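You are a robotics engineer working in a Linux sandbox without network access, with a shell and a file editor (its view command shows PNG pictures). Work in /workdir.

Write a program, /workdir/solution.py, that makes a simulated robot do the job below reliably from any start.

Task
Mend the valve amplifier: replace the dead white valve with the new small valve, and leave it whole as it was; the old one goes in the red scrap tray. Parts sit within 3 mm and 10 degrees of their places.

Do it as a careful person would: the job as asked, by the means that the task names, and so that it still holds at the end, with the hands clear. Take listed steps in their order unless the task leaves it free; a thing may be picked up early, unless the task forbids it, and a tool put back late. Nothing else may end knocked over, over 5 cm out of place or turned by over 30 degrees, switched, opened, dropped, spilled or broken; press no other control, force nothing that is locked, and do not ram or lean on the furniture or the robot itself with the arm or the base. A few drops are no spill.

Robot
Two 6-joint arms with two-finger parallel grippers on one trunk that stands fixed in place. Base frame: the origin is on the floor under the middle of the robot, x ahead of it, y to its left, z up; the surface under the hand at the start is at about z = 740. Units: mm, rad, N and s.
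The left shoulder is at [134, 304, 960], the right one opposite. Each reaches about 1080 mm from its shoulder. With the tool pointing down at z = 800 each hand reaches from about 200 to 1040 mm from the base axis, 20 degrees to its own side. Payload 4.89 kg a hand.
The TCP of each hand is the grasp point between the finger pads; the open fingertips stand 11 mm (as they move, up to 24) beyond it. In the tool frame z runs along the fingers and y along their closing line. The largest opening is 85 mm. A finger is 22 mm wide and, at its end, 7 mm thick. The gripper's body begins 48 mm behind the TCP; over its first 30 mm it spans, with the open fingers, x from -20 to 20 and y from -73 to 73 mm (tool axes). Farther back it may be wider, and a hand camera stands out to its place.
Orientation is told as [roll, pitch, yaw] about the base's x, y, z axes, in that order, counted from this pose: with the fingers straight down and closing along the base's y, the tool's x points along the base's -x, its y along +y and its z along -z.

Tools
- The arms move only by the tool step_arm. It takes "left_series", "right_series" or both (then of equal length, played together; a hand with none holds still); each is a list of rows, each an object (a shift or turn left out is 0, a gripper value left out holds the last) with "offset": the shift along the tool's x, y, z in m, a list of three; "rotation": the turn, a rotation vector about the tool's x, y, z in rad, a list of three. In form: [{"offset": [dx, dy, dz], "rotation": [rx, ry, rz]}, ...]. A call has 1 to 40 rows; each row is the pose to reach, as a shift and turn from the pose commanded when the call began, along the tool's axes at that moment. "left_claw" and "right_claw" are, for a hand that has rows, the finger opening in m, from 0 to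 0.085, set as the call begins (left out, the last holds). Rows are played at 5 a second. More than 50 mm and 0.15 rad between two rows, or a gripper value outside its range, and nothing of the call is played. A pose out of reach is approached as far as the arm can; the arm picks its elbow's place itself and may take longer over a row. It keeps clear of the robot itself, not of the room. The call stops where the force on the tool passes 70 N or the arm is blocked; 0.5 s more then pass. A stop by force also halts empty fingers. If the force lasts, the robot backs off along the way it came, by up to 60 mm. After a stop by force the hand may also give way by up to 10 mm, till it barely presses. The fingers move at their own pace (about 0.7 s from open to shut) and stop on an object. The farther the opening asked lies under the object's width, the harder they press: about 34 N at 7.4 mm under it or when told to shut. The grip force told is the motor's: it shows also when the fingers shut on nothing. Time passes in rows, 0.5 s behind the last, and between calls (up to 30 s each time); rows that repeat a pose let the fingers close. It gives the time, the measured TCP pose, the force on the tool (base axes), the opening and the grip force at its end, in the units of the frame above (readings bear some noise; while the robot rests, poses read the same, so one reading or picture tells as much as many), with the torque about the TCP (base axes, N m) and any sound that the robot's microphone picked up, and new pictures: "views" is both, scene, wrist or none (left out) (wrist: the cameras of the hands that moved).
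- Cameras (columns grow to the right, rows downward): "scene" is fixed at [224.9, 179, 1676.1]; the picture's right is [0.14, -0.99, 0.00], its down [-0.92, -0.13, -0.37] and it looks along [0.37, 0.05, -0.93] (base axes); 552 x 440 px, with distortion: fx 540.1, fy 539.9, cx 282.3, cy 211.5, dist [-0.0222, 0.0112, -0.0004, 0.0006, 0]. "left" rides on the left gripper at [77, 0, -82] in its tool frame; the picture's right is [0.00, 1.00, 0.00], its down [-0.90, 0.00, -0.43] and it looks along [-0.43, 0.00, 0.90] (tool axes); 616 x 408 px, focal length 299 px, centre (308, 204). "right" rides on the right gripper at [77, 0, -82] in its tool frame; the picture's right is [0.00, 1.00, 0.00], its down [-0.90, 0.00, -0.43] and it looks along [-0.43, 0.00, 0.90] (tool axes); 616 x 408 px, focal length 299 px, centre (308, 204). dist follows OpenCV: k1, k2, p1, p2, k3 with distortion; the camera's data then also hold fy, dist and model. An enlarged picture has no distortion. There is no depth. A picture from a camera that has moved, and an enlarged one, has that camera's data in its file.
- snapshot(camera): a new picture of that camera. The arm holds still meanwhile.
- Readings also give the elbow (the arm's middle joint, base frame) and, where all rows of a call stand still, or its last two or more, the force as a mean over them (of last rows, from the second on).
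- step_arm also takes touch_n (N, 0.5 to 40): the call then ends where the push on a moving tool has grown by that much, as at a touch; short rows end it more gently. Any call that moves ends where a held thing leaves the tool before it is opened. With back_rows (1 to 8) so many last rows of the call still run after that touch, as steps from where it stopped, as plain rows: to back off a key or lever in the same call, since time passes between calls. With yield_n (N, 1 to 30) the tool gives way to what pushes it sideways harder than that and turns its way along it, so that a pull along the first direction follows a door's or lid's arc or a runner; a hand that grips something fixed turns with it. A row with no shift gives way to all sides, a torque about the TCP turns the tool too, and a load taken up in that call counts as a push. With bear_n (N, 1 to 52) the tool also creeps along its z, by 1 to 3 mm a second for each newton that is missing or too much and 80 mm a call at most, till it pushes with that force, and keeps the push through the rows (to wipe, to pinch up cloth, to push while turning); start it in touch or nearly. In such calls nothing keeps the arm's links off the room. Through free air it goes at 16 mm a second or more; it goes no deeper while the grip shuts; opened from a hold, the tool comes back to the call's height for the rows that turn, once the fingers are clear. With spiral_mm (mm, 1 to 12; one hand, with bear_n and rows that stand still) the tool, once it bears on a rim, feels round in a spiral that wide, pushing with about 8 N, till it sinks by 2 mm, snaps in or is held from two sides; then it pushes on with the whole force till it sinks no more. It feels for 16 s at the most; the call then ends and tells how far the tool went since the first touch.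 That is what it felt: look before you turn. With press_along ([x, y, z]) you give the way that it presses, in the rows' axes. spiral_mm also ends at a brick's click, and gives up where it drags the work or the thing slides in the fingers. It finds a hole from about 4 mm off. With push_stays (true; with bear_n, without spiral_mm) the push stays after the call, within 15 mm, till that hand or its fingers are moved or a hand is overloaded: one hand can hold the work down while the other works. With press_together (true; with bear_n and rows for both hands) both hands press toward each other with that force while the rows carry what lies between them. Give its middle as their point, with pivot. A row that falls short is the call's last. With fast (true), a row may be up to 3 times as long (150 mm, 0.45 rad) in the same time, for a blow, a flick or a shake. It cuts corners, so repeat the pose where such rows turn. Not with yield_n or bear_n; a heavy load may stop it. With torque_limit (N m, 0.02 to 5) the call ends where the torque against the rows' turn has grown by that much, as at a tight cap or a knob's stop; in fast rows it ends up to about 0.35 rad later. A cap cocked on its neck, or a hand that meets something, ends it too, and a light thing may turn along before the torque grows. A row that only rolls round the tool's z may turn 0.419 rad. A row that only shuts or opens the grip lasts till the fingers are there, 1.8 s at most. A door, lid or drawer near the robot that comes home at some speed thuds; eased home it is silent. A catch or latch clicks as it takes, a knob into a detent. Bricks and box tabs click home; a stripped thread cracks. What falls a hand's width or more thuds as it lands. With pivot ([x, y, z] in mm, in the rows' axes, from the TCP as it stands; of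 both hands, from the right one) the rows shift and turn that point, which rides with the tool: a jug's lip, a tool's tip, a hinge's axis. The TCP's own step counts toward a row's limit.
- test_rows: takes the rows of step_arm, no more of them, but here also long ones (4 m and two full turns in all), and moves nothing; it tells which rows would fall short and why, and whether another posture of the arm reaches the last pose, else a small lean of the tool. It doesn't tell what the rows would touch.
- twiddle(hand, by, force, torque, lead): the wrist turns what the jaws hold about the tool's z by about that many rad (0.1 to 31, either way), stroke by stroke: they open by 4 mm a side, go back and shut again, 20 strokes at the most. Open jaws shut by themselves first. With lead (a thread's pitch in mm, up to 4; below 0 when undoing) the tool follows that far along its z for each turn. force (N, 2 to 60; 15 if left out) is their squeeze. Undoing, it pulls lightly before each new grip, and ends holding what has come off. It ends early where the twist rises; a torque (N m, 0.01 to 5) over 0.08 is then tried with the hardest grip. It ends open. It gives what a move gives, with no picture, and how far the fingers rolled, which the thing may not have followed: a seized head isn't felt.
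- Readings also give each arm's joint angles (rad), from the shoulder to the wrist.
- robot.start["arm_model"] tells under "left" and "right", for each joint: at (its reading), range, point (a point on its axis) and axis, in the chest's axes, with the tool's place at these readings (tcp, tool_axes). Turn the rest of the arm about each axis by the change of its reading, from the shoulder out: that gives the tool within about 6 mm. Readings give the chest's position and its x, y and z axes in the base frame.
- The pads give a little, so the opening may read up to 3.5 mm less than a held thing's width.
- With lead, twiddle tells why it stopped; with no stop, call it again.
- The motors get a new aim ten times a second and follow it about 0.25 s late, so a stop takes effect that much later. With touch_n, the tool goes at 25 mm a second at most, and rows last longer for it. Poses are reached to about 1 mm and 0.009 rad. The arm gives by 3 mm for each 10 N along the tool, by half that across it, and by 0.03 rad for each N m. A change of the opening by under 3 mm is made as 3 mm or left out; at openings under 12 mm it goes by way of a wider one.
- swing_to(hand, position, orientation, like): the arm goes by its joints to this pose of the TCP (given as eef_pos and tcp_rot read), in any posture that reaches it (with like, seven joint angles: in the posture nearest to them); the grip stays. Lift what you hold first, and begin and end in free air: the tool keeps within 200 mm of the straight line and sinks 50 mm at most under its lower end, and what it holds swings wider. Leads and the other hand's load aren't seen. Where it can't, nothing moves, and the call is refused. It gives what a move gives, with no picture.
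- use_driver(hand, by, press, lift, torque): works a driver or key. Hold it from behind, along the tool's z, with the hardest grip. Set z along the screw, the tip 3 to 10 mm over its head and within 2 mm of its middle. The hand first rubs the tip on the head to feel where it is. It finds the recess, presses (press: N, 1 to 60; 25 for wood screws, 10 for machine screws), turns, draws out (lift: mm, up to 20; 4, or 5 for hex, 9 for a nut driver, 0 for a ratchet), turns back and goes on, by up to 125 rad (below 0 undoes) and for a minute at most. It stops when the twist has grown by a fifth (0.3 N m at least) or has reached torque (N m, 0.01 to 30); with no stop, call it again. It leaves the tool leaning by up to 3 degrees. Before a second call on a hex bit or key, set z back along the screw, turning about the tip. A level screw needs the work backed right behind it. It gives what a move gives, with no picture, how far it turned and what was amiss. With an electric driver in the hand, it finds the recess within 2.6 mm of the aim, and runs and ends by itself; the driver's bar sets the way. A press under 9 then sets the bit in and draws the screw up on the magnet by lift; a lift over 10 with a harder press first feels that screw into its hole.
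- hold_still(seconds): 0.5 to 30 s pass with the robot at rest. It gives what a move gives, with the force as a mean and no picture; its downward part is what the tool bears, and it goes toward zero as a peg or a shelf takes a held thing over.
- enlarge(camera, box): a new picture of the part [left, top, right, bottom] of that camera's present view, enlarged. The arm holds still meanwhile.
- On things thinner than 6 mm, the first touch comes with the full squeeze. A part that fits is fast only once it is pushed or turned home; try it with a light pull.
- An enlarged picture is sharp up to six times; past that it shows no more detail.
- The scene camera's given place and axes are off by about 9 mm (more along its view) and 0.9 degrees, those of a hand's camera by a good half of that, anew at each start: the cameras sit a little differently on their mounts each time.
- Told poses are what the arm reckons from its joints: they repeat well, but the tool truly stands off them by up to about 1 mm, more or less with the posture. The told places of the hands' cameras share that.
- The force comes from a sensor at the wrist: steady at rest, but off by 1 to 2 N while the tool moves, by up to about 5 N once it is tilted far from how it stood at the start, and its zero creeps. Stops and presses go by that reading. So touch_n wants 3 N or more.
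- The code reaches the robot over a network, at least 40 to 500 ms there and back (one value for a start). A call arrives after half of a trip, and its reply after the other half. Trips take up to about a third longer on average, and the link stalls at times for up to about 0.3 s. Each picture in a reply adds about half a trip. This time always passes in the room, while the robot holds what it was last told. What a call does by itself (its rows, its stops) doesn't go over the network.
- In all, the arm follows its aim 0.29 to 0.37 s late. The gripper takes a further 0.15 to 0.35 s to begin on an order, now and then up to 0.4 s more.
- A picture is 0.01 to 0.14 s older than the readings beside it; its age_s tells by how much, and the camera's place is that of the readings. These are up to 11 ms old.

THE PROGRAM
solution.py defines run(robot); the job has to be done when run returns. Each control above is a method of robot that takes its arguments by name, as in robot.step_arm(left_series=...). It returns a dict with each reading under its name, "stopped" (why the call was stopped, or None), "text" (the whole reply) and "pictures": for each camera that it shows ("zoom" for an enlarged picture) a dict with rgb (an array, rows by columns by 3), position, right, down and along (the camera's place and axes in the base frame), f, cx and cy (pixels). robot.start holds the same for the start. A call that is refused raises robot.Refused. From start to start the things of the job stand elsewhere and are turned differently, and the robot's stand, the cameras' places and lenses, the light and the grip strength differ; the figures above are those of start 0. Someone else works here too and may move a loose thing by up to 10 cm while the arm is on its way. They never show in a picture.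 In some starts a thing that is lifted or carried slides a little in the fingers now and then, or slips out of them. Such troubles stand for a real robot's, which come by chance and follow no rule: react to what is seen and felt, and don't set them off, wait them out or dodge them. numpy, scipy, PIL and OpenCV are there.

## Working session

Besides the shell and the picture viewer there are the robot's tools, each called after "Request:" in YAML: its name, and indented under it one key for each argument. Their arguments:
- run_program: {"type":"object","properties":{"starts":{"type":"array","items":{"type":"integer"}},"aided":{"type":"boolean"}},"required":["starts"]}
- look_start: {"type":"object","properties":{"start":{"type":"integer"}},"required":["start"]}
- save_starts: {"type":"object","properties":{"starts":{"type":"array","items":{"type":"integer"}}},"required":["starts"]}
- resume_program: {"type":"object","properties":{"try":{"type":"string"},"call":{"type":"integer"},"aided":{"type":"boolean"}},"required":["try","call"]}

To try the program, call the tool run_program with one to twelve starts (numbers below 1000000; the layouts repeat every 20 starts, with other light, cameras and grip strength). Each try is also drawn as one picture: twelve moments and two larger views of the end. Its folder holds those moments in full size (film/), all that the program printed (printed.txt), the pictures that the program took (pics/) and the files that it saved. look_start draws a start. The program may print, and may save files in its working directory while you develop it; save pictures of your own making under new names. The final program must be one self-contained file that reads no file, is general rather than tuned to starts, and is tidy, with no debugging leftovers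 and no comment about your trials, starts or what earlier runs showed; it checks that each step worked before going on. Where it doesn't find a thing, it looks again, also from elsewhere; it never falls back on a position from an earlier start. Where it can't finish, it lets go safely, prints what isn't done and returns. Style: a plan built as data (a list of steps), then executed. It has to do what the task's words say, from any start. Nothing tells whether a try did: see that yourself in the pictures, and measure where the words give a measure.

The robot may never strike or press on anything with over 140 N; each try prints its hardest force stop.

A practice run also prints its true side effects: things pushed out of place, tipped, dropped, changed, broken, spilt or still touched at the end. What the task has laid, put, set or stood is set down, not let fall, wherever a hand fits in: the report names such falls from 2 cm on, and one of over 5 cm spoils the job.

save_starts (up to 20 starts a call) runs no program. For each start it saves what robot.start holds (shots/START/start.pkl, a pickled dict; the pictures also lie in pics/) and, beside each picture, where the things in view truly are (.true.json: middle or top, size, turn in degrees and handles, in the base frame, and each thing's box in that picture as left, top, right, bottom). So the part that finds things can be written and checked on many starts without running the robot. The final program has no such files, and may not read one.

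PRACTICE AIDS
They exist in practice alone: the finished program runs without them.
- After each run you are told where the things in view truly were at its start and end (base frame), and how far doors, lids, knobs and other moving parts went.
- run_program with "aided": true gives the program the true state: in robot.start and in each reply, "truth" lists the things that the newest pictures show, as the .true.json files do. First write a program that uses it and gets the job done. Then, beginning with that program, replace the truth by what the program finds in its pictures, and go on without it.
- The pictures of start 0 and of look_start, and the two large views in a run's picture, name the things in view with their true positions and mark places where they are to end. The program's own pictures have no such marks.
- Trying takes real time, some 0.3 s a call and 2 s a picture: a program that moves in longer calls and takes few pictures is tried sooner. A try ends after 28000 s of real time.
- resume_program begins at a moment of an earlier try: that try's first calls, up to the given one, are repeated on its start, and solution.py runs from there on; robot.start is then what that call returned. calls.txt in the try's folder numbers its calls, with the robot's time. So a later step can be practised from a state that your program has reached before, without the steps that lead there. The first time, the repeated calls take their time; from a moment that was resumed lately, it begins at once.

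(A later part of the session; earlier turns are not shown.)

```bash
cd /workdir && cat dev/lib0.py dev/mont.py dev/layouts.py dev/ortho.py; cat /tmp/t.py; cat solution.py | head -80
```

```text
import math, pickle
import numpy as np, cv2
from scipy.spatial.transform import Rotation as Rot
from PIL import Image
DOWN = np.diag([-1.0, 1.0, -1.0])
def R_of(rpy): return Rot.from_euler('xyz', rpy).as_matrix() @ DOWN
def rpy_of(R): return Rot.from_matrix(R @ DOWN.T).as_euler('xyz')
def unit(v): v=np.asarray(v,float); return v/np.linalg.norm(v)
def project(pic, P):
    d = np.asarray(P,float) - np.asarray(pic['position'])
    z = d @ np.asarray(pic['along'])
    return np.array([pic['cx'] + pic['f']*(d@np.asarray(pic['right']))/z, pic['cy'] + pic['f']*(d@np.asarray(pic['down']))/z])
class Bot:
    def __init__(s, robot):
        s.r = robot; s.last = robot.start; s.n=0
    def pose(s, h): return np.array(s.last[h+'_eef_pos'],float), R_of(s.last[h+'_tcp_rot'])
    def rows(s, h, targets, mm=40, rad=0.13):
        p0,R0 = s.pose(h); rows=[]; p,R=p0,R0
        for q,Q in targets:
            q = p if q is None else np.asarray(q,float); Q = R if Q is None else Q
            rv = Rot.from_matrix(R.T@Q).as_rotvec()
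            n = max(1, int(math.ceil(max(np.linalg.norm(q-p)/mm, np.linalg.norm(rv)/rad))))
            for i in range(1,n+1):
                pi = p+(q-p)*i/n; Ri = R@Rot.from_rotvec(rv*i/n).as_matrix()
                rows.append({'offset': (R0.T@(pi-p0)/1000).tolist(), 'rotation': Rot.from_matrix(R0.T@Ri).as_rotvec().tolist()})
            p,R=q,Q
        return rows
    def go(s, h, p=None, R=None, claw=None, mm=40, rad=0.13, via=(), hold=0, **kw):
        rows = s.rows(h, list(via)+[(p,R)], mm, rad)
        rows += [rows[-1]]*hold
        a = {h+'_series': rows}
        if claw is not None: a[h+'_claw']=claw/1000
        s.last = s.r.step_arm(**a, **kw)
        s.say(h)
        return s.last
    def say(s,h):
        l=s.last
        print(h, 't',l['t'], l[h+'_eef_pos'], l[h+'_tcp_rot'], 'F',l[h+'_ft_force'],'T',l[h+'_torque'],'open',l[h+'_opening'],l[h+'_grip_force'],'stop',l['stopped'], {k:v for k,v in l.items() if 'sound' in k or 'heard' in k})
    def zoom(s, cam, P, half, name):
        pic = s.r.snapshot(camera=cam)['pictures'][cam]
        u,v = project(pic,P)
        H,W = pic['rgb'].shape[:2]
        u=min(max(u,half),W-half); v=min(max(v,half),H-half)
        z = s.r.enlarge(camera=cam, box=[int(u-half),int(v-half),int(u+half),int(v+half)])['pictures']['zoom']
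        Image.fromarray(z['rgb']).save(name+'.png'); pickle.dump(z,open(name+'.pkl','wb'))
        print(name, z['rgb'].shape, {k:v for k,v in z.items() if k!='rgb'})
        return z
def truth(rep):
    return {t['name']:t for t in rep.get('truth',[])}
import sys
from PIL import Image, ImageDraw
out=sys.argv[1]; cols=int(sys.argv[2]); fs=sys.argv[3:]
ims=[Image.open(f).convert('RGB') for f in fs]
W=max(i.width for i in ims); H=max(i.height for i in ims)
rows=(len(ims)+cols-1)//cols
m=Image.new('RGB',(W*cols,H*rows))
for k,(i,f) in enumerate(zip(ims,fs)):
    m.paste(i,((k%cols)*W,(k//cols)*H)); ImageDraw.Draw(m).text(((k%cols)*W+3,(k//cols)*H+3),f[-40:],fill=(255,255,0))
m.save(out)
import glob,json,pickle,re,numpy as np
def layouts():
    L={}
    for s in range(20):
        T={}
        for f in glob.glob(f'/workdir/shots/{s}/pics/*.true.json'):
            for t in json.load(open(f))['things']: T.setdefault(t['name'],(t.get('centre',t.get('top')),t['yaw']))
        L[s]=T
    extra={1:{'valve block':([835,392,751],-98),'valve leaflet':([1078,178,873],-91)},2:{'valve leaflet':([1053,282,873],-92)},3:{'valve block':([633,497,751],-82),'valve leaflet':([909,328,873],-82)},
    4:{'valve leaflet':([974,245,873],-88)},5:{'valve block':([757,397,751],-119),'valve leaflet':([961,85,873],-99)},6:{'valve leaflet':([916,364,873],-85)},7:{'valve leaflet':([926,115,873],-92)},
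    8:{'valve block':([859,394,751],-75),'valve leaflet':([1170,89,873],-91)},9:{'valve leaflet':([908,223,873],-86)},10:{'valve block':([912,426,751],-60),'valve leaflet':([1162,245,873],-86)},
    11:{'valve leaflet':([1004,157,873],-97)},12:{'valve leaflet':([918,335,873],-84)},0:{'valve leaflet':([885,291,873],-89)}}
    for s,e in extra.items(): L[s].update(e)
    try:
        for s,e in json.load(open('/workdir/dev/more.json')).items():
            for k,v in e.items(): L[int(s)].setdefault(k,v)
    except FileNotFoundError: pass
    return L
import pickle,sys,json,numpy as np,cv2
def ortho(pic,z,x0=200,x1=1200,y0=-300,y1=900,s=2.0):
    xs=np.arange(x1,x0,-s); ys=np.arange(y1,y0,-s)
    X,Y=np.meshgrid(xs,ys,indexing='ij'); P=np.stack([X,Y,np.full_like(X,z)],-1)-pic['position']
    d=P@pic['along']; u=P@pic['right']/d; v=P@pic['down']/d
    if 'dist' in pic:
        k=pic['dist']; r=u*u+v*v; g=1+k[0]*r+k[1]*r*r; u=u*g; v=v*g
    im=cv2.remap(pic['rgb'],(pic['cx']+pic['f']*u).astype('f4'),(pic['cy']+pic['f']*v).astype('f4'),cv2.INTER_LINEAR)
    im=im.copy()
    for x in range(x0,x1,100):
        r=int((x1-x)/s); cv2.line(im,(0,r),(12,r),(0,255,0)); cv2.putText(im,str(x),(12,r+4),0,0.35,(0,255,0))
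    for y in range(y0,y1,100):
        c=int((y1-y)/s); cv2.line(im,(c,0),(c,im.shape[0]),(0,160,0)); cv2.putText(im,str(y),(c-10,20),0,0.35,(0,255,0))
    return im
if __name__=='__main__':
    ims=[]
    for s in [0,2,3,11,12,14]:
        d=pickle.load(open(f'shots/{s}/start.pkl','rb')); im=ortho(d['pictures']['scene'],740); cv2.putText(im,str(s),(500,480),0,1,(255,255,0),2); ims.append(im)
    cv2.imwrite('pics/m.png',np.vstack([np.hstack(ims[:3]),np.hstack(ims[3:])])[...,::-1])
"""Replace the dead valve of a valve amplifier with the left hand.

The can comes off and is stood on the bench, the dead valve is laid in the tray, the new one is
stood in its wooden block, taken again from above with its stripe toward the hand camera and
pushed home, and the can goes back on. Lengths are in mm, poses are 4 x 4 matrices in the base
frame. A part's own frame has its origin at its foot and z along its axis.
"""
import itertools
import math
from collections import namedtuple
from dataclasses import dataclass

import cv2
import numpy as np
from scipy.optimize import least_squares
from scipy.spatial.transform import Rotation

TABLE = 740.0
DECK = TABLE + 55.0
SOCKET_TOP = DECK + 15.0
BLOCK_TOP = TABLE + 22.0
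TRAY_FLOOR = TABLE + 4.0
TRAY_RIM = TABLE + 32.0
SPIGOT = 14.0
PAD_TIP = 22.0
FULLY_OPEN = 85.0

# length; radius where it is gripped; radius that it lies on; place of a side grip from the foot
Kind = namedtuple("Kind", "length radius girth station")
VALVE = Kind(86.0, 14.5, 16.0, 54.0)
CAN = Kind(92.0, 20.5, 20.5, 50.0)

# The amplifier about its small socket, x away from the front: centre, half sizes, rounding.
AMPLIFIER = [
    ((38, 55, DECK - 28), (85, 170, 28), 0),
    ((-54, 30, DECK - 28), (8, 125, 11), 0),
    ((80, 45, DECK + 30), (38, 36, 30), 0),
    ((82, 165, DECK + 36), (41, 43, 36), 0),
    ((87, -85, DECK + 20), (0, 0, 22), 18),
    ((0, 117, DECK + 45), (0, 0, 43), 19),
    ((0, 177, DECK + 45), (0, 0, 43), 19),
]
TRUNK = [((-20, 0, 420), (170, 520, 420), 0), ((60, 420, 900), (0, 0, 70), 80)]

X, Y, Z = np.eye(3)


class Trouble(Exception):
    """A step did not work out; it may be tried again."""


# ---------------------------------------------------------------------------------- geometry

def unit(v):
    return v / np.linalg.norm(v, axis=-1, keepdims=True)


def rigid(position=(0, 0, 0), turn=(0, 0, 0)):
    pose = np.eye(4)
    pose[:3, :3] = cv2.Rodrigues(np.array(turn, float))[0]
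    pose[:3, 3] = position
    return pose


def spin(angle):
    return rigid(turn=Z * angle)


def frame(position, z, x):
    z = unit(np.asarray(z, float))
    x = unit(x - z * (z @ x))
    pose = rigid(position)
    pose[:3, :3] = np.column_stack([x, np.cross(z, x), z])
    return pose


def moved(pose, shift):
    return rigid(shift) @ pose


def place(pose, points):
    return np.asarray(points, float) @ pose[:3, :3].T + pose[:3, 3]


def inverse(pose):
    return np.linalg.inv(pose)


def turn_of(pose):
    return Rotation.from_matrix(pose[:3, :3]).as_rotvec()


def heading(angle):
    return np.array([math.cos(angle), math.sin(angle), 0.0])


def bearing(v):
    return math.atan2(v[1], v[0])


def wrap(angle):
    return (angle + math.pi) % math.tau - math.pi


def degrees(*angles):
    return [math.radians(a) for a in angles]


def circle(count):
    return np.arange(count) * math.tau / count


def lying(kind, x, y, yaw, floor=TABLE):
    """A part on its side with its middle over (x, y), its top toward yaw and its x axis up."""
    return frame(np.array([x, y, floor + kind.girth]) - heading(yaw) * kind.length / 2, heading(yaw), Z)


def middle(kind, pose):
    return place(pose, Z * kind.length / 2)


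def between(start, end, stride, swing, long_way=False):
    """Poses on a straight line from start to end, with the twist about the tool's z kept apart."""
    z0, z1 = start[:3, 2], end[:3, 2]
    axis = np.cross(z0, z1)
    tilt = axis / max(np.linalg.norm(axis), 1e-9) * math.atan2(np.linalg.norm(axis), z0 @ z1)
    rest = inverse(rigid(turn=tilt) @ start) @ end
    twist = bearing(rest[:3, 0])
    if long_way:
        twist -= math.copysign(math.tau, twist)
    shift = end[:3, 3] - start[:3, 3]
    count = math.ceil(max(np.linalg.norm(shift) / stride, math.hypot(np.linalg.norm(tilt), twist) / swing, 1))
    poses = []
    for part in np.arange(1, count + 1) / count:
        pose = rigid(turn=tilt * part) @ start @ spin(twist * part)
        pose[:3, 3] = start[:3, 3] + shift * part
        poses.append(pose)
    return poses


# ------------------------------------------------------------------------------------- the arm

class Linkage:
    """One arm's kinematics, from the model that the robot tells."""

    JOINTS = [0, 1, 3, 4, 5, 6]

    def __init__(self, start, side):
        model, chest = start["arm_model"][side], np.array(start["chest position"])
        self.home = np.array(model["at"])[self.JOINTS]
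        self.low, self.high = (np.array(model["range"])[self.JOINTS] + [0.08, -0.08]).T
        self.low[2], self.low[4], self.high[4] = 0.4, 0.45, 2.5
        self.points = np.array(model["point"])[self.JOINTS] + chest
        self.axes = unit(np.array(model["axis"])[self.JOINTS])
        self.tool = frame(model["tcp"] + chest, model["tool_axes"][2], np.array(model["tool_axes"][0]))

    def forward(self, angles):
        turn, shift, points, axes = np.eye(3), np.zeros(3), [], []
        for point, axis, angle in zip(self.points, self.axes, angles - self.home):
            points.append(turn @ point + shift)
            axes.append(turn @ axis)
            turn = turn @ cv2.Rodrigues(axis * angle)[0]
            shift = points[-1] - turn @ point
        chain = rigid(shift)
        chain[:3, :3] = turn
        return chain @ self.tool, np.array(points), np.array(axes)

    def solve(self, pose, near=None):
        """Joint angles for a pose: next to the angles given, else in the arm's usual posture."""
        angles = (self.home if near is None else near).copy()
        if near is None:
            angles[5] += bearing((inverse(self.tool) @ pose)[:3, 0]) * (self.axes[5] @ self.tool[:3, 2])
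        for _ in range(25):
            reached, points, axes = self.forward(angles)
            error = np.r_[(pose - reached)[:3, 3] / 300, cv2.Rodrigues(pose[:3, :3] @ reached[:3, :3].T)[0].ravel()]
            if np.linalg.norm(error) < 2e-3:
                if near is None:
                    angles[5] = wrap(angles[5])
                return angles if np.all((self.low < angles) & (angles < self.high)) else None
            slope = np.vstack([np.cross(axes, reached[:3, 3] - points).T / 300, axes.T])
            step = np.linalg.solve(slope.T @ slope + 1e-4 * np.eye(6), slope.T @ error)
            angles += step * min(1.0, 0.5 / np.abs(step).max())
        return None

    def balls(self, angles):
        """Forearm and wrist as spheres (x, y, z, radius), with room to spare."""
        _, (_, _, elbow, wrist, knuckle, hand), axes = self.forward(angles)
        outward = unit(wrist - knuckle)
        forearm = [np.r_[elbow + (wrist - elbow) * t, 72 - 20 * t] for t in np.linspace(0, 1, 7)]
        return np.array(forearm + [np.r_[p, 54] for p in (
            wrist + 20 * outward, (wrist + knuckle) / 2, knuckle - 10 * axes[4], (knuckle + hand) / 2, hand)])


def hand_balls(opening):
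    """Fingers, gripper and camera as spheres in the tool frame; the first 16 are the pads."""
    half, drawn = opening / 2, 11 * max(0.0, (opening - 35) / 50) ** 2
    pads = [(x, s * (half + y), z - drawn, r) for s in (-1, 1) for x, y, z, r in (
        (-7, 4, 18, 4), (7, 4, 18, 4), (-5, 5, 8, 6), (5, 5, 8, 6),
        (-5, 6, -2, 7), (5, 6, -2, 7), (-5, 6, -12, 7), (5, 6, -12, 7))]
    links = [(0, s * y, z, r) for s in (-1, 1) for y, z, r in (
        (half + 18, -32 - drawn, 15), (half + 5, -38 - drawn, 19), (half / 2 + 36, -56 - drawn, 17),
        (55, -80 - drawn, 19), (18, -72, 26))]
    body = [(0, 0, -115, 46), (0, 0, -150, 46), (0, 0, -190, 48), (-43, 0, -95, 26), (-43, 0, -118, 26),
            (82, 0, -102, 30), (55, 0, -120, 18)]
    return np.array(pads + links + body, float)


def part_balls(kind, pose):
    along = np.linspace(10, kind.length - 10, 5)
    return np.column_stack([place(pose, np.outer(along, Z)), np.full(5, kind.girth)])


class Arm:
    """Plays poses on one arm and keeps its latest readings."""

    def __init__(self, robot, side):
        self.robot, self.side, self.reading = robot, side, robot.start
        self.linkage = Linkage(robot.start, side)
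        self.aim = self.pose
        self.heard = ""

    @property
    def pose(self):
        pose = rigid(self.reading[self.side + "_eef_pos"])
        pose[:3, :3] = Rotation.from_euler("xyz", self.reading[self.side + "_tcp_rot"]).as_matrix() * [-1, 1, -1]
        return pose

    @property
    def angles(self):
        return np.array(self.reading[self.side + "_joint angles"])[Linkage.JOINTS]

    @property
    def opening(self):
        return self.reading[self.side + "_opening"]

    def play(self, poses, claw=None, **options):
        """Go through the poses. Returns why the robot stopped early, or None."""
        for first in range(0, len(poses), 40):
            chunk, back = poses[first:first + 40], inverse(self.aim)
            rows = [{"offset": ((back @ p)[:3, 3] / 1000).tolist(), "rotation": turn_of(back @ p).tolist()}
                    for p in chunk]
            order = {self.side + "_series": rows}
            if claw is not None:
                order[self.side + "_claw"] = claw / 1000
            self.reading = self.robot.step_arm(**order, **options)
            self.heard += " " + str(self.reading.get("heard", ""))
            gap = inverse(chunk[-1]) @ self.pose
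            if self.reading["stopped"] or "bear_n" in options or np.linalg.norm(gap[:3, 3]) > 4:
                self.aim = self.pose
            else:
                self.aim = chunk[-1] @ rigid(gap[:3, 3] * 0.4, turn_of(gap) * 0.4)
            if self.reading["stopped"]:
                return self.reading["stopped"]
        return None

    def line(self, goal, stride=25.0, swing=0.1, rest=0, **options):
        return self.play(between(self.aim, goal, stride, swing) + [goal] * rest, **options)

    def fingers(self, opening):
        self.play([self.aim] * 3, claw=opening)


# ------------------------------------------------------------------------------------ the room

class Room:
    """What is known to stand about, as named groups of rounded boxes."""

    def __init__(self):
        self.groups = {}
        self.put("table", np.eye(4), [((1000, 0, TABLE - 50), (2000, 2000, 50), 0)])
        self.put("trunk", np.eye(4), TRUNK)

    def put(self, name, pose, boxes):
        self.groups[name] = [(pose @ rigid(centre), np.array(half, float), rounding)
                             for centre, half, rounding in boxes]

    def put_part(self, name, kind, pose):
        self.put(name, pose, [((0, 0, kind.length / 2), (0, 0, kind.length / 2 - 12), kind.girth)])

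    def forget(self, name):
        self.groups.pop(name, None)

    def boxes(self, ignore=()):
        return [box for name, group in self.groups.items() if name not in ignore for box in group]

    def clearance(self, balls, ignore=()):
        poses, halves, roundings = (np.array(column) for column in zip(*self.boxes(ignore)))
        local = np.einsum("nbi,bij->nbj", balls[:, None, :3] - poses[:, :3, 3], poses[:, :3, :3])
        beyond = np.abs(local) - halves
        distance = np.linalg.norm(np.maximum(beyond, 0), axis=2) + np.minimum(beyond.max(axis=2), 0)
        return float((distance - roundings - balls[:, 3:]).min())


Option = namedtuple("Option", "cost poses note", defaults=[None])


class Pilot:
    """Chooses poses and ways for the working arm that keep clear of the room."""

    def __init__(self, arm, room):
        self.arm, self.room = arm, room
        self.load = np.zeros((0, 4))
        self.crossings = []

    def clearance(self, pose, angles, opening, ignore=(), loaded=False):
        hand = np.vstack([hand_balls(opening), self.load]) if loaded else hand_balls(opening)
        hand[:, :3] = place(pose, hand[:, :3])
        links = self.arm.linkage.balls(angles)
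        folded = np.linalg.norm(hand[:, None, :3] - links[:8, :3], axis=2) - hand[:, 3:] - links[:8, 3]
        low = self.room.clearance(hand[:16], ignore)
        rest = self.room.clearance(np.vstack([hand[16:], links]), ignore)
        spare = self.room.clearance(np.vstack([hand, links]), (*ignore, "table"))
        return min(low, rest, folded.min()), spare

    def choose(self, options, opening, ignore=(), wanted=15.0):
        """The best option whose poses are all in reach and clear, or None."""
        best, least = None, math.inf
        for option in sorted(options, key=lambda o: o.cost):
            if option.cost >= least:
                break
            angles, room_left = None, wanted
            for pose in option.poses:
                angles = self.arm.linkage.solve(pose, angles)
                hard, spare = (-1, 0) if angles is None else self.clearance(pose, angles, opening, ignore)
                if hard < 0:
                    break
                room_left = min(room_left, spare)
            else:
                cost = option.cost + 2 * (1 - room_left / wanted) + 0.1 * np.abs(angles - self.arm.angles).max()
                if cost < least:
                    best, least = option, cost
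        return best and best._replace(cost=least)

    def ways(self, start, goal):
        """Lists of corners to go by, the short and low ones first."""
        def over(pose, height, where=None):
            return moved(pose, np.r_[(pose[:2, 3] if where is None else where), height] - pose[:3, 3])

        def effort(corners):
            points = np.array([c[:3, 3] for c in [start] + corners])
            return np.linalg.norm(np.diff(points, axis=0), axis=1).sum() + 3 * bool(len(self.load)) * points[:, 2].max()

        ways = [[goal]]
        for rise in (0, 25, 55, 90, 140, 200):
            height = max(start[2, 3], goal[2, 3]) + rise
            ways.append([over(start, height), over(goal, height), goal])
            for spot in self.crossings:
                ways.append([over(start, height), over(start, height, spot), over(goal, height, spot),
                             over(goal, height), goal])
                ways += [[over(start, height), over(turned, height, spot), over(goal, height), goal]
                         for turned in (start, goal)]
        return sorted(ways, key=effort)

    def route(self, goal, opening, ignore=(), margin=6.0):
        start, first, last = self.arm.aim, self.arm.angles, self.arm.linkage.solve(goal)
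        if last is None:
            return None
        ends = [(pose[:3, 3], self.clearance(pose, angles, opening, ignore, True)[0] - 1)
                for pose, angles in ((start, first), (goal, last))]
        stride, swing = (30.0, 0.12) if len(self.load) else (42.0, 0.14)

        def follow(poses, angles):
            for pose in poses:
                angles = self.arm.linkage.solve(pose, angles)
                needed = min([margin] + [gap + 0.1 * np.linalg.norm(pose[:3, 3] - at) for at, gap in ends])
                if angles is None or self.clearance(pose, angles, opening, ignore, True)[0] < needed:
                    return None
            return angles

        for corners in self.ways(start, goal):
            poses, angles = [start], first
            for corner in corners:
                if np.allclose(corner, poses[-1], atol=1e-3):
                    continue
                turning = not np.allclose(corner[:3, :3], poses[-1][:3, :3], atol=0.02)
                for long_way in (False, True)[:1 + turning]:
                    leg = between(poses[-1], corner, stride, swing, long_way)
                    reached = follow(leg, angles)
                    if reached is not None:
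                        poses, angles = poses + leg + [corner], reached
                        break
                else:
                    break
            else:
                return poses[1:] or [goal]
        return None

    def travel(self, goal, claw=None, ignore=()):
        poses = self.route(goal, max(self.arm.opening, claw or 0), ignore)
        if poses is None:
            raise Trouble("there is no free way for the arm")
        stopped = self.arm.play(poses, claw)
        if stopped or np.linalg.norm((self.arm.pose - goal)[:3, 3]) > 5:
            raise Trouble("the arm did not get there: %s" % (stopped or "it fell short"))


# --------------------------------------------------------------------------------------- grips

def grip_on(station, depth, lean, flipped=False):
    """The tool in a part's frame, coming from its +x side and leaning over its top by lean.

    The tool's axis meets the part's at station, depth beyond the TCP. The camera is on the
    side of the part's foot unless flipped.
    """
    z = -X * math.cos(lean) - Z * math.sin(lean)
    x = X * math.sin(lean) - Z * math.cos(lean)
    return frame(Z * station - z * depth, z, -x if flipped else x)


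def side_grip(kind, lean, roll=0.0, flipped=False):
    """A grip on a lying part with the fingertips just off the bench, or None if that is too shallow."""
    corner = 11 * abs(math.sin(lean)) * math.cos(roll) + (kind.radius + 14) * abs(math.sin(roll))
    depth = PAD_TIP - (kind.girth - 3 - corner) / (math.cos(lean) * math.cos(roll))
    return grip_on(kind.station, max(depth, 4.0), lean, flipped) if depth < 19 else None


def top_grip(kind, lean=0.0):
    return grip_on(kind.length - 20, 0.0, math.pi / 2 - lean)


def backed(pose, distance):
    return pose @ rigid(-Z * distance)
import sys,time,pickle; sys.path.insert(0,'/workdir/dev')
from layouts import layouts
class R: pass
for s,T in layouts().items():
    r=R(); r.start=pickle.load(open(f'/workdir/shots/{s}/start.pkl','rb'))
    arm=Arm(r,'left'); room=Room(); P=Pilot(arm,room)
    c=np.array(T['blue shielding can'][0])*[1,1,0]
    room.put('amp',rigid(c),AMPLIFIER); room.put('wall',rigid(c),[((0,985,1000),(2000,500,1000),0)])
    lf=T.get('valve leaflet',(c+[290,60,0],-90)); 
    room.put('card',rigid([*lf[0][:2],TABLE],Z*math.radians(lf[1]+90))@rigid([-96,0,0],Y*0.46),[((10,0,148),(10,210,148),0)])
    b=T['valve block']; room.put('block',rigid([*b[0][:2],TABLE],Z*math.radians(b[1])),[((0,0,11),(30,30,11),0)])
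    v=T['new small valve']; V=lying(VALVE,*v[0][:2],math.radians(v[1]-90))
    t0=time.time()
    def picks(leans,flips):
        for a in leans:
            for ro in (0,8,-8,15,-15,22,-22):
                for f in flips:
                    H=side_grip(VALVE,math.radians(a),math.radians(ro),f)
                    if H is not None:
                        g=V@spin(math.radians(ro))@H; yield Option(abs(ro)/20+abs(a-leans[0])/40,[g,backed(g,45),moved(g,Z*40)],(a,ro,f))
    o1=P.choose(picks((45,38,30,52),(False,)),48); o2=P.choose(picks((0,12,-12,25,-25,38,-38),(False,True)),48)
    B=rigid([*b[0][:2],BLOCK_TOP-SPIGOT]); st=[]
    for a in (30,38,45,52):
        H=side_grip(VALVE,math.radians(a))
        o=P.choose([Option(0,[B@spin(az)@H,moved(B@spin(az)@H,Z*35),backed(B@spin(az)@H,45)],round(math.degrees(az))) for az in circle(36)],48)
        st.append(o and (o.note,round(o.cost,1)))
    tops=''
    for az in circle(24):
        opts=[Option(t/3,[g,moved(g,Z*55)],t) for t in (0,3,6,9) for g in [rigid(place(B,Z*66))@rigid(turn=X*math.radians(t))@rigid(-Z*66)@spin(az)@top_grip(VALVE)]]
        o=P.choose(opts,42); tops+='-' if o is None else str(o.note)
    print(s,'direct',o1 and (o1.note,round(o1.cost,1)),'any',o2 and (o2.note,round(o2.cost,1)),'stand',st,tops,round(time.time()-t0,1))
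import math, pickle
import numpy as np, cv2
from scipy.spatial.transform import Rotation as Rot
from PIL import Image
DOWN = np.diag([-1.0, 1.0, -1.0])
def R_of(rpy): return Rot.from_euler('xyz', rpy).as_matrix() @ DOWN
def rpy_of(R): return Rot.from_matrix(R @ DOWN.T).as_euler('xyz')
def unit(v): v=np.asarray(v,float); return v/np.linalg.norm(v)
def project(pic, P):
    d = np.asarray(P,float) - np.asarray(pic['position'])
    z = d @ np.asarray(pic['along'])
    return np.array([pic['cx'] + pic['f']*(d@np.asarray(pic['right']))/z, pic['cy'] + pic['f']*(d@np.asarray(pic['down']))/z])
class Bot:
    def __init__(s, robot):
        s.r = robot; s.last = robot.start; s.n=0
    def pose(s, h): return np.array(s.last[h+'_eef_pos'],float), R_of(s.last[h+'_tcp_rot'])
    def rows(s, h, targets, mm=40, rad=0.13):
        p0,R0 = s.pose(h); rows=[]; p,R=p0,R0
        for q,Q in targets:
            q = p if q is None else np.asarray(q,float); Q = R if Q is None else Q
            rv = Rot.from_matrix(R.T@Q).as_rotvec()
            n = max(1, int(math.ceil(max(np.linalg.norm(q-p)/mm, np.linalg.norm(rv)/rad))))
            for i in range(1,n+1):
                pi = p+(q-p)*i/n; Ri = R@Rot.from_rotvec(rv*i/n).as_matrix()
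                rows.append({'offset': (R0.T@(pi-p0)/1000).tolist(), 'rotation': Rot.from_matrix(R0.T@Ri).as_rotvec().tolist()})
            p,R=q,Q
        return rows
    def go(s, h, p=None, R=None, claw=None, mm=40, rad=0.13, via=(), hold=0, **kw):
        rows = s.rows(h, list(via)+[(p,R)], mm, rad)
        rows += [rows[-1]]*hold
        a = {h+'_series': rows}
        if claw is not None: a[h+'_claw']=claw/1000
        s.last = s.r.step_arm(**a, **kw)
        s.say(h)
        return s.last
    def say(s,h):
        l=s.last
        print(h, 't',l['t'], l[h+'_eef_pos'], l[h+'_tcp_rot'], 'F',l[h+'_ft_force'],'T',l[h+'_torque'],'open',l[h+'_opening'],l[h+'_grip_force'],'stop',l['stopped'], {k:v for k,v in l.items() if 'sound' in k or 'heard' in k})
    def zoom(s, cam, P, half, name):
        pic = s.r.snapshot(camera=cam)['pictures'][cam]
        u,v = project(pic,P)
        H,W = pic['rgb'].shape[:2]
        u=min(max(u,half),W-half); v=min(max(v,half),H-half)
        z = s.r.enlarge(camera=cam, box=[int(u-half),int(v-half),int(u+half),int(v+half)])['pictures']['zoom']
        Image.fromarray(z['rgb']).save(name+'.png'); pickle.dump(z,open(name+'.pkl','wb'))
        print(name, z['rgb'].shape, {k:v for k,v in z.items() if k!='rgb'})
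        return z
def truth(rep):
    return {t['name']:t for t in rep.get('truth',[])}
class Kin:
    def __init__(s, start, side):
        m = start['arm_model'][side]; keep=[0,1,3,4,5,6]
        s.keep=keep
        C=np.array(start['chest axes'],float).T; o=np.array(start['chest position'],float)
        s.q0=np.array(m['at'])[keep]; s.lim=np.array(m['range'])[keep]
        s.pt=np.array(m['point'])[keep]+o; s.ax=np.array([unit(a) for a in np.array(m['axis'])[keep]])
        s.tcp=np.array(m['tcp'])+o; s.R=np.array(m['tool_axes']).T
    def fk(s,q):
        R=np.eye(3); t=np.zeros(3); pts=[]; axs=[]
        for p,a,d in zip(s.pt,s.ax,q-s.q0):
            pts.append(R@p+t); axs.append(R@a)
            Q=cv2.Rodrigues(a*d)[0]; t=R@(p-Q@p)+t; R=R@Q
        return R@s.tcp+t, R@s.R, np.array(pts), np.array(axs)
    def ik(s,p,R,q):
        q=q.copy()
        for _ in range(60):
            pp,RR,pts,axs=s.fk(q)
            e=np.r_[(p-pp)/300, cv2.Rodrigues(R@RR.T)[0].ravel()]
            if np.linalg.norm(e)<1e-4: return q
            J=np.vstack([np.cross(axs,pp-pts).T/300,axs.T])
            d=np.linalg.solve(J.T@J+1e-4*np.eye(6),J.T@e)
            q+=d*min(1,0.4/np.abs(d).max())
        return None
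def frame(z,x):
    z=unit(z); x=unit(np.asarray(x,float)-z*(z@np.asarray(x,float))); return np.column_stack([x,np.cross(z,x),z])
def run(robot):
    b=Bot(robot); b.say=lambda h:None
    log=[]
    def snap(cam,name,**k):
        r=robot.snapshot(camera=cam); p=r['pictures'][cam]
```

```bash
cd /workdir && sed -n 80,140p solution.py; ls runs/008_start0 runs/008_start0/pics runs/003_start0 runs/007_start3 | head -120; ls shots/0 shots/0/pics
```

```text
        r=robot.snapshot(camera=cam); p=r['pictures'][cam]
        pickle.dump((p,{k:v for k,v in b.last.items() if k!='pictures'}),open(name+'.pkl','wb'))
    b.go('left',[480,330,980],R_of([0,0,0]),claw=45,hold=2)
    # right camera looks along +y
    al=unit([0,1,-0.1]); z=Rot.from_rotvec([-0.445,0,0]).apply(al)
    b.go('right',[480,20,960],frame(z,[0,0,-1]),hold=1)
    snap('right','g_side45')
    b.go('left',None,R_of([0,0,-1.5708]),hold=2); snap('right','g_front45')
    b.go('left',None,None,claw=85,hold=3); snap('right','g_front85')
    b.go('left',None,None,claw=30,hold=3); snap('right','g_front30')
    b.go('right',[450,-350,1100],R_of([0,0,0]))
    b.go('left',[480,330,1050],R_of([0,0,0]),claw=85)
    for i,(p,r) in enumerate([([680,150,1020],[0,0.3,0]),([700,350,1020],[0,0.3,0]),([420,250,900],[0,-0.7,0]),([620,60,950],[0,-0.7,1.4])]):
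        b.go('left',p,R_of(r),via=[(np.array([p[0],p[1],1050]),None)],hold=1); snap('left','amp%d'%i)
        b.go('left',[p[0],p[1],1050],R_of([0,0,0]))
runs/003_start0:
calls.txt
dead1.pkl
dead1.png
film
film.png
pics
printed.txt
sock1.pkl
sock1.png
sock2.pkl
sock2.png
solution.py

runs/007_start3:
calls.txt
film
film.png
pics
printed.txt
solution.py

runs/008_start0:
amp0.pkl
amp1.pkl
amp2.pkl
amp3.pkl
calls.txt
film
film.png
g_front30.pkl
g_front45.pkl
g_front85.pkl
g_side45.pkl
pics
printed.txt
solution.py

runs/008_start0/pics:
000_left.json
000_left.png
000_right.json
000_right.png
000_scene.json
000_scene.png
004_right.json
004_right.png
006_right.json
006_right.png
009_right.json
009_right.png
011_right.json
011_right.png
017_left.json
017_left.png
020_left.json
020_left.png
024_left.json
024_left.png
028_left.json
028_left.png
shots/0:
pics
start.pkl

shots/0/pics:
000_left.json
000_left.png
000_left.true.json
000_right.json
000_right.png
000_right.true.json
000_scene.json
000_scene.png
000_scene.true.json
```

View /workdir/start0/pics/000_scene.png

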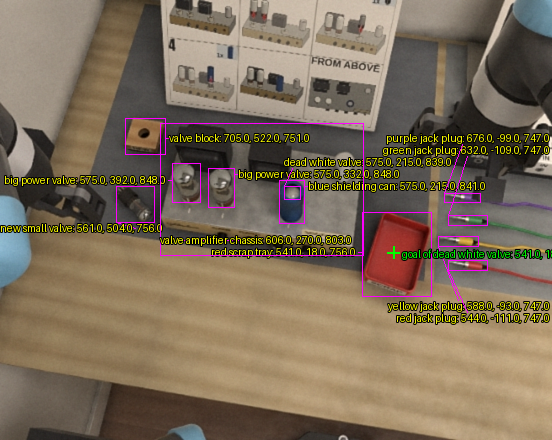

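```bash
cd /workdir && python dev/mont.py pics/m.png 2 runs/008_start0/pics/017_left.png runs/008_start0/pics/020_left.png runs/008_start0/pics/024_left.png runs/008_start0/pics/028_left.png runs/003_start0/dead1.png runs/003_start0/sock1.png; cat runs/003_start0/calls.txt | head -40
```

```text
1 2.1 s step_arm
2 5.1 s step_arm
3 7.3 s step_arm
4 9.6 s step_arm
5 10.6 s step_arm
6 11.5 s step_arm
7 12.5 s step_arm
8 13.4 s step_arm
9 14.4 s step_arm
10 15.3 s step_arm
11 16.3 s step_arm
12 17.3 s step_arm
13 19.6 s step_arm
14 21.2 s step_arm
15 23.0 s step_arm
16 24.6 s step_arm
17 26.7 s step_arm
18 28.2 s step_arm
19 30.1 s step_arm
20 30.1 s snapshot
21 30.3 s enlarge
22 32.2 s step_arm
23 34.1 s step_arm
24 36.5 s step_arm
25 37.5 s step_arm
26 38.5 s step_arm
27 39.4 s step_arm
28 40.4 s step_arm
29 41.3 s step_arm
30 42.3 s step_arm
31 43.2 s step_arm
32 44.2 s step_arm
33 45.1 s step_arm
34 46.1 s step_arm
35 47.8 s step_arm
36 49.7 s step_arm
37 51.0 s step_arm
38 53.0 s step_arm
39 55.2 s step_arm
40 56.8 s step_arm
```

View /workdir/pics/m.png

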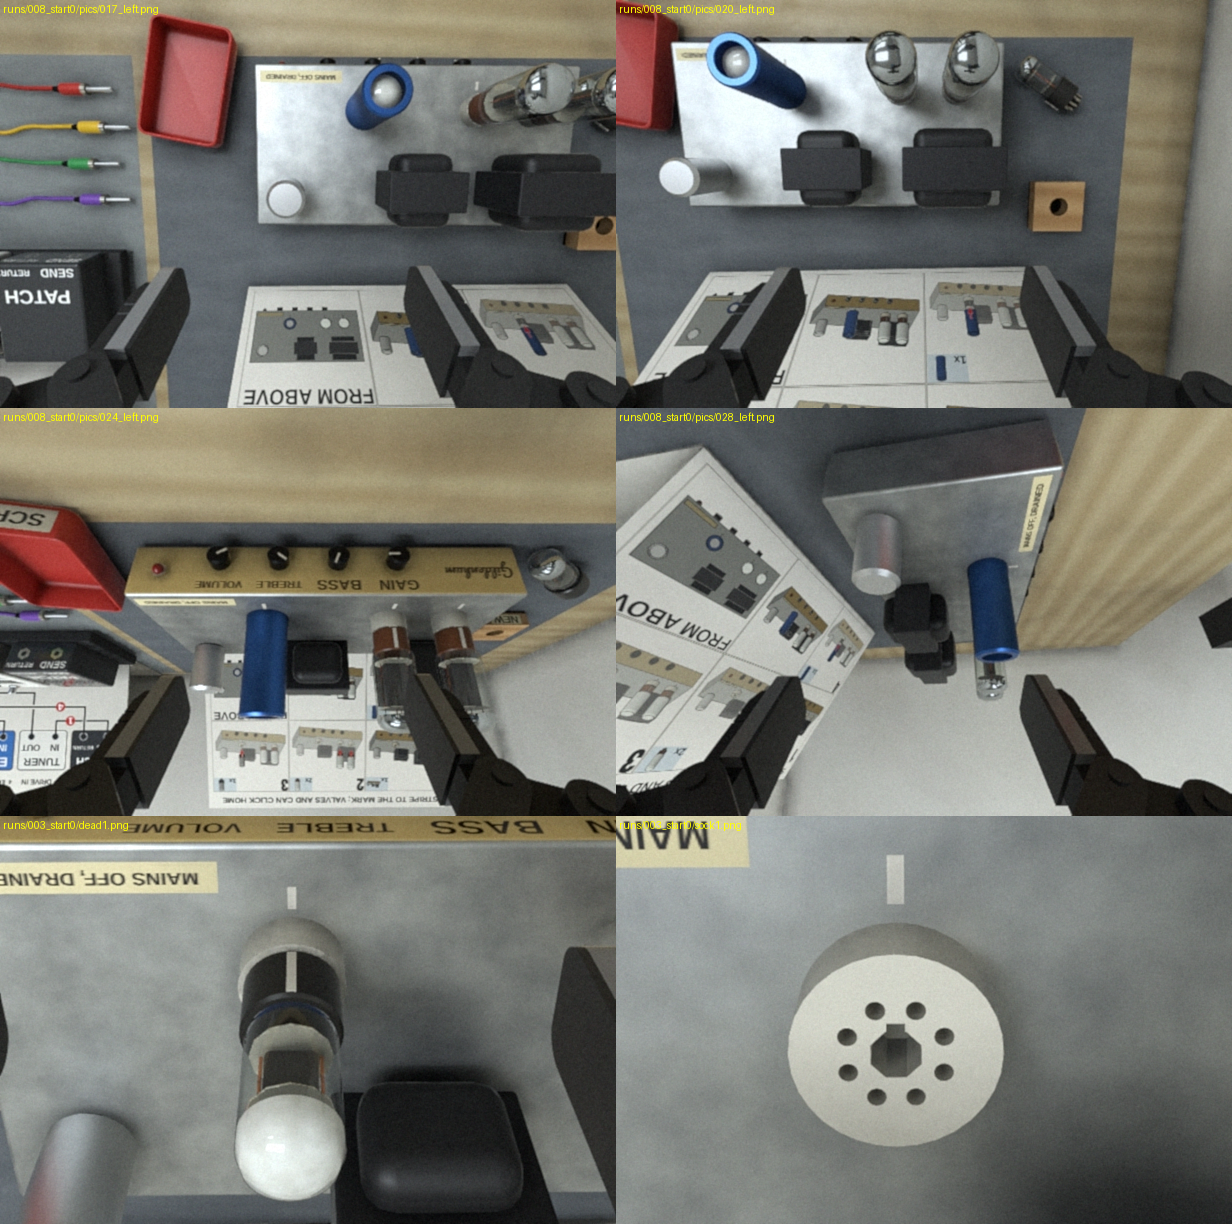

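```bash
cd /workdir && python - <<'E'
import pickle,numpy as np,cv2
ims=[]
for s in range(20):
    d=pickle.load(open(f'shots/{s}/start.pkl','rb'))
    p=d['pictures']
    print(s,{k:(v['rgb'].shape[:2],round(v['f'],1),round(v['cx'],1),round(v['cy'],1),'dist' in v) for k,v in p.items() if k!='right'}, np.round(d['left_eef_pos']),np.round(d['right_eef_pos']))
    ims.append(cv2.resize(p['scene']['rgb'],(368,293),interpolation=cv2.INTER_AREA))
cv2.imwrite('pics/m.png',np.vstack([np.hstack(ims[i:i+5]) for i in range(0,20,5)])[...,::-1])
print({k:v for k,v in p['left'].items() if k!='rgb'})
E
head -c 1200 shots/0/pics/000_scene.true.json
```

```text
0 {'scene': ((440, 552), 540.1, 282.3, 211.5, True), 'left': ((408, 616), 299.4, 308.0, 204.0, False)} [ 421.  491. 1060.] [ 560.    7. 1080.]
1 {'scene': ((440, 552), 593.0, 282.3, 211.5, True), 'left': ((408, 616), 299.4, 308.0, 204.0, False)} [ 431.  358. 1122.] [ 471.  -59. 1118.]
2 {'scene': ((440, 552), 472.7, 282.3, 211.5, True), 'left': ((408, 616), 299.4, 308.0, 204.0, False)} [ 422.  418. 1093.] [ 560.  -36. 1095.]
3 {'scene': ((440, 552), 503.7, 282.3, 211.5, True), 'left': ((408, 616), 299.4, 308.0, 204.0, False)} [ 368.  423. 1108.] [ 474.   -6. 1118.]
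4 {'scene': ((440, 552), 411.2, 282.3, 211.5, True), 'left': ((408, 616), 299.4, 308.0, 204.0, False)} [ 527.  379. 1063.] [ 559.  -46. 1076.]
5 {'scene': ((440, 552), 536.5, 282.3, 211.5, True), 'left': ((408, 616), 299.4, 308.0, 204.0, False)} [ 453.  331. 1130.] [ 474.  -17. 1120.]
6 {'scene': ((440, 552), 593.0, 282.3, 211.5, True), 'left': ((408, 616), 299.4, 308.0, 204.0, False)} [ 446.  488. 1092.] [ 473.  -34. 1133.]
7 {'scene': ((440, 552), 593.0, 282.3, 211.5, True), 'left': ((408, 616), 299.4, 308.0, 204.0, False)} [ 435.  447. 1090.] [ 473.  -41. 1110.]
8 {'scene': ((440, 552), 593.0, 282.3, 211.5, True), 'left': ((408, 616), 299.4, 308.0, 204.0, False)} [ 436.  352. 1049.] [ 472.  -41. 1133.]
9 {'scene': ((440, 552), 569.0, 282.3, 211.5, True), 'left': ((408, 616), 299.4, 308.0, 204.0, False)} [ 475.  524. 1083.] [ 473.  -41. 1115.]
10 {'scene': ((440, 552), 526.2, 282.3, 211.5, True), 'left': ((408, 616), 299.4, 308.0, 204.0, False)} [ 460.  385. 1044.] [ 558.  -47. 1092.]
11 {'scene': ((440, 552), 528.4, 282.3, 211.5, True), 'left': ((408, 616), 299.4, 308.0, 204.0, False)} [ 547.  420. 1048.] [ 557.  -61. 1036.]
12 {'scene': ((440, 552), 593.0, 282.3, 211.5, True), 'left': ((408, 616), 299.4, 308.0, 204.0, False)} [ 455.  437. 1029.] [ 560.   -6. 1034.]
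13 {'scene': ((440, 552), 518.7, 282.3, 211.5, True), 'left': ((408, 616), 299.4, 308.0, 204.0, False)} [ 569.  489. 1050.] [ 560.   -4. 1078.]
14 {'scene': ((440, 552), 496.5, 282.3, 211.5, True), 'left': ((408, 616), 299.4, 308.0, 204.0, False)} [ 652.  432. 1038.] [ 470.  -61. 1118.]
15 {'scene': ((440, 552), 571.4, 282.3, 211.5, True), 'left': ((408, 616), 299.4, 308.0, 204.0, False)} [ 450.  411. 1051.] [ 561.  -13. 1036.]
16 {'scene': ((440, 552), 558.7, 282.3, 211.5, True), 'left': ((408, 616), 299.4, 308.0, 204.0, False)} [ 500.  384. 1087.] [ 470.  -69. 1126.]
17 {'scene': ((440, 552), 506.9, 282.3, 211.5, True), 'left': ((408, 616), 299.4, 308.0, 204.0, False)} [ 521.  383. 1056.] [ 559.  -34. 1077.]
18 {'scene': ((440, 552), 589.1, 282.3, 211.5, True), 'left': ((408, 616), 299.4, 308.0, 204.0, False)} [ 443.  404. 1074.] [ 560.   -7. 1034.]
19 {'scene': ((440, 552), 579.7, 282.3, 211.5, True), 'left': ((408, 616), 299.4, 308.0, 204.0, False)} [ 534.  366. 1131.] [ 547. -123. 1066.]
{'position': array([ 457. ,  366.6, 1213.3]), 'right': array([1.5e-03, 1.0e+00, 8.0e-04]), 'down': array([ 0.9027, -0.0016,  0.4305]), 'along': array([ 0.4305,  0.    , -0.9027]), 'f': 299.4, 'cx': 308.0, 'cy': 204.0, 'age_s': 0.025}
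{"time_s": 0.0, "things": [{"name": "big power valve", "centre": [575.0, 332.0, 848.0], "size": [38.0, 38.0, 104.0], "yaw": -90.0, "tilt": 0, "foot_top_z": [796.0, 900.0], "box": [208, 168, 234, 207]}, {"name": "big power valve", "centre": [575.0, 392.0, 848.0], "size": [38.0, 38.0, 104.0], "yaw": -90.0, "tilt": 0, "foot_top_z": [796.0, 900.0], "box": [172, 163, 200, 202]}, {"name": "new small valve", "centre": [561.0, 504.0, 756.0], "size": [32.0, 32.0, 86.0], "yaw": -46.0, "tilt": 92, "foot_top_z": [735.0, 776.0], "box": [116, 186, 154, 222]}, {"name": "blue shielding can", "centre": [575.0, 215.0, 841.0], "size": [41.0, 41.0, 92.0], "yaw": -90.0, "tilt": 0, "foot_top_z": [795.0, 887.0], "box": [279, 180, 304, 223]}, {"name": "dead white valve", "centre": [575.0, 215.0, 839.0], "size": [32.0, 32.0, 86.0], "yaw": -90.0, "tilt": 0, "foot_top_z": [796.0, 882.0], "box": [284, 186, 300, 199]}, {"name": "scrap tray", "top": [541.0, 18.0, 744.0], "size": [84.0, 124.0], "yaw": -101.0}, {"name": "red scrap tray", "centre": [541.0, 18.0, 756.0], "size": [90.0, 130.0, 32.0], "yaw": -101.0, "tilt": 0, "foot_top_z": [740.0, 772.0], "box": [362, 212, 431, 296]}, {"name": "yellow jack plug", "c
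```

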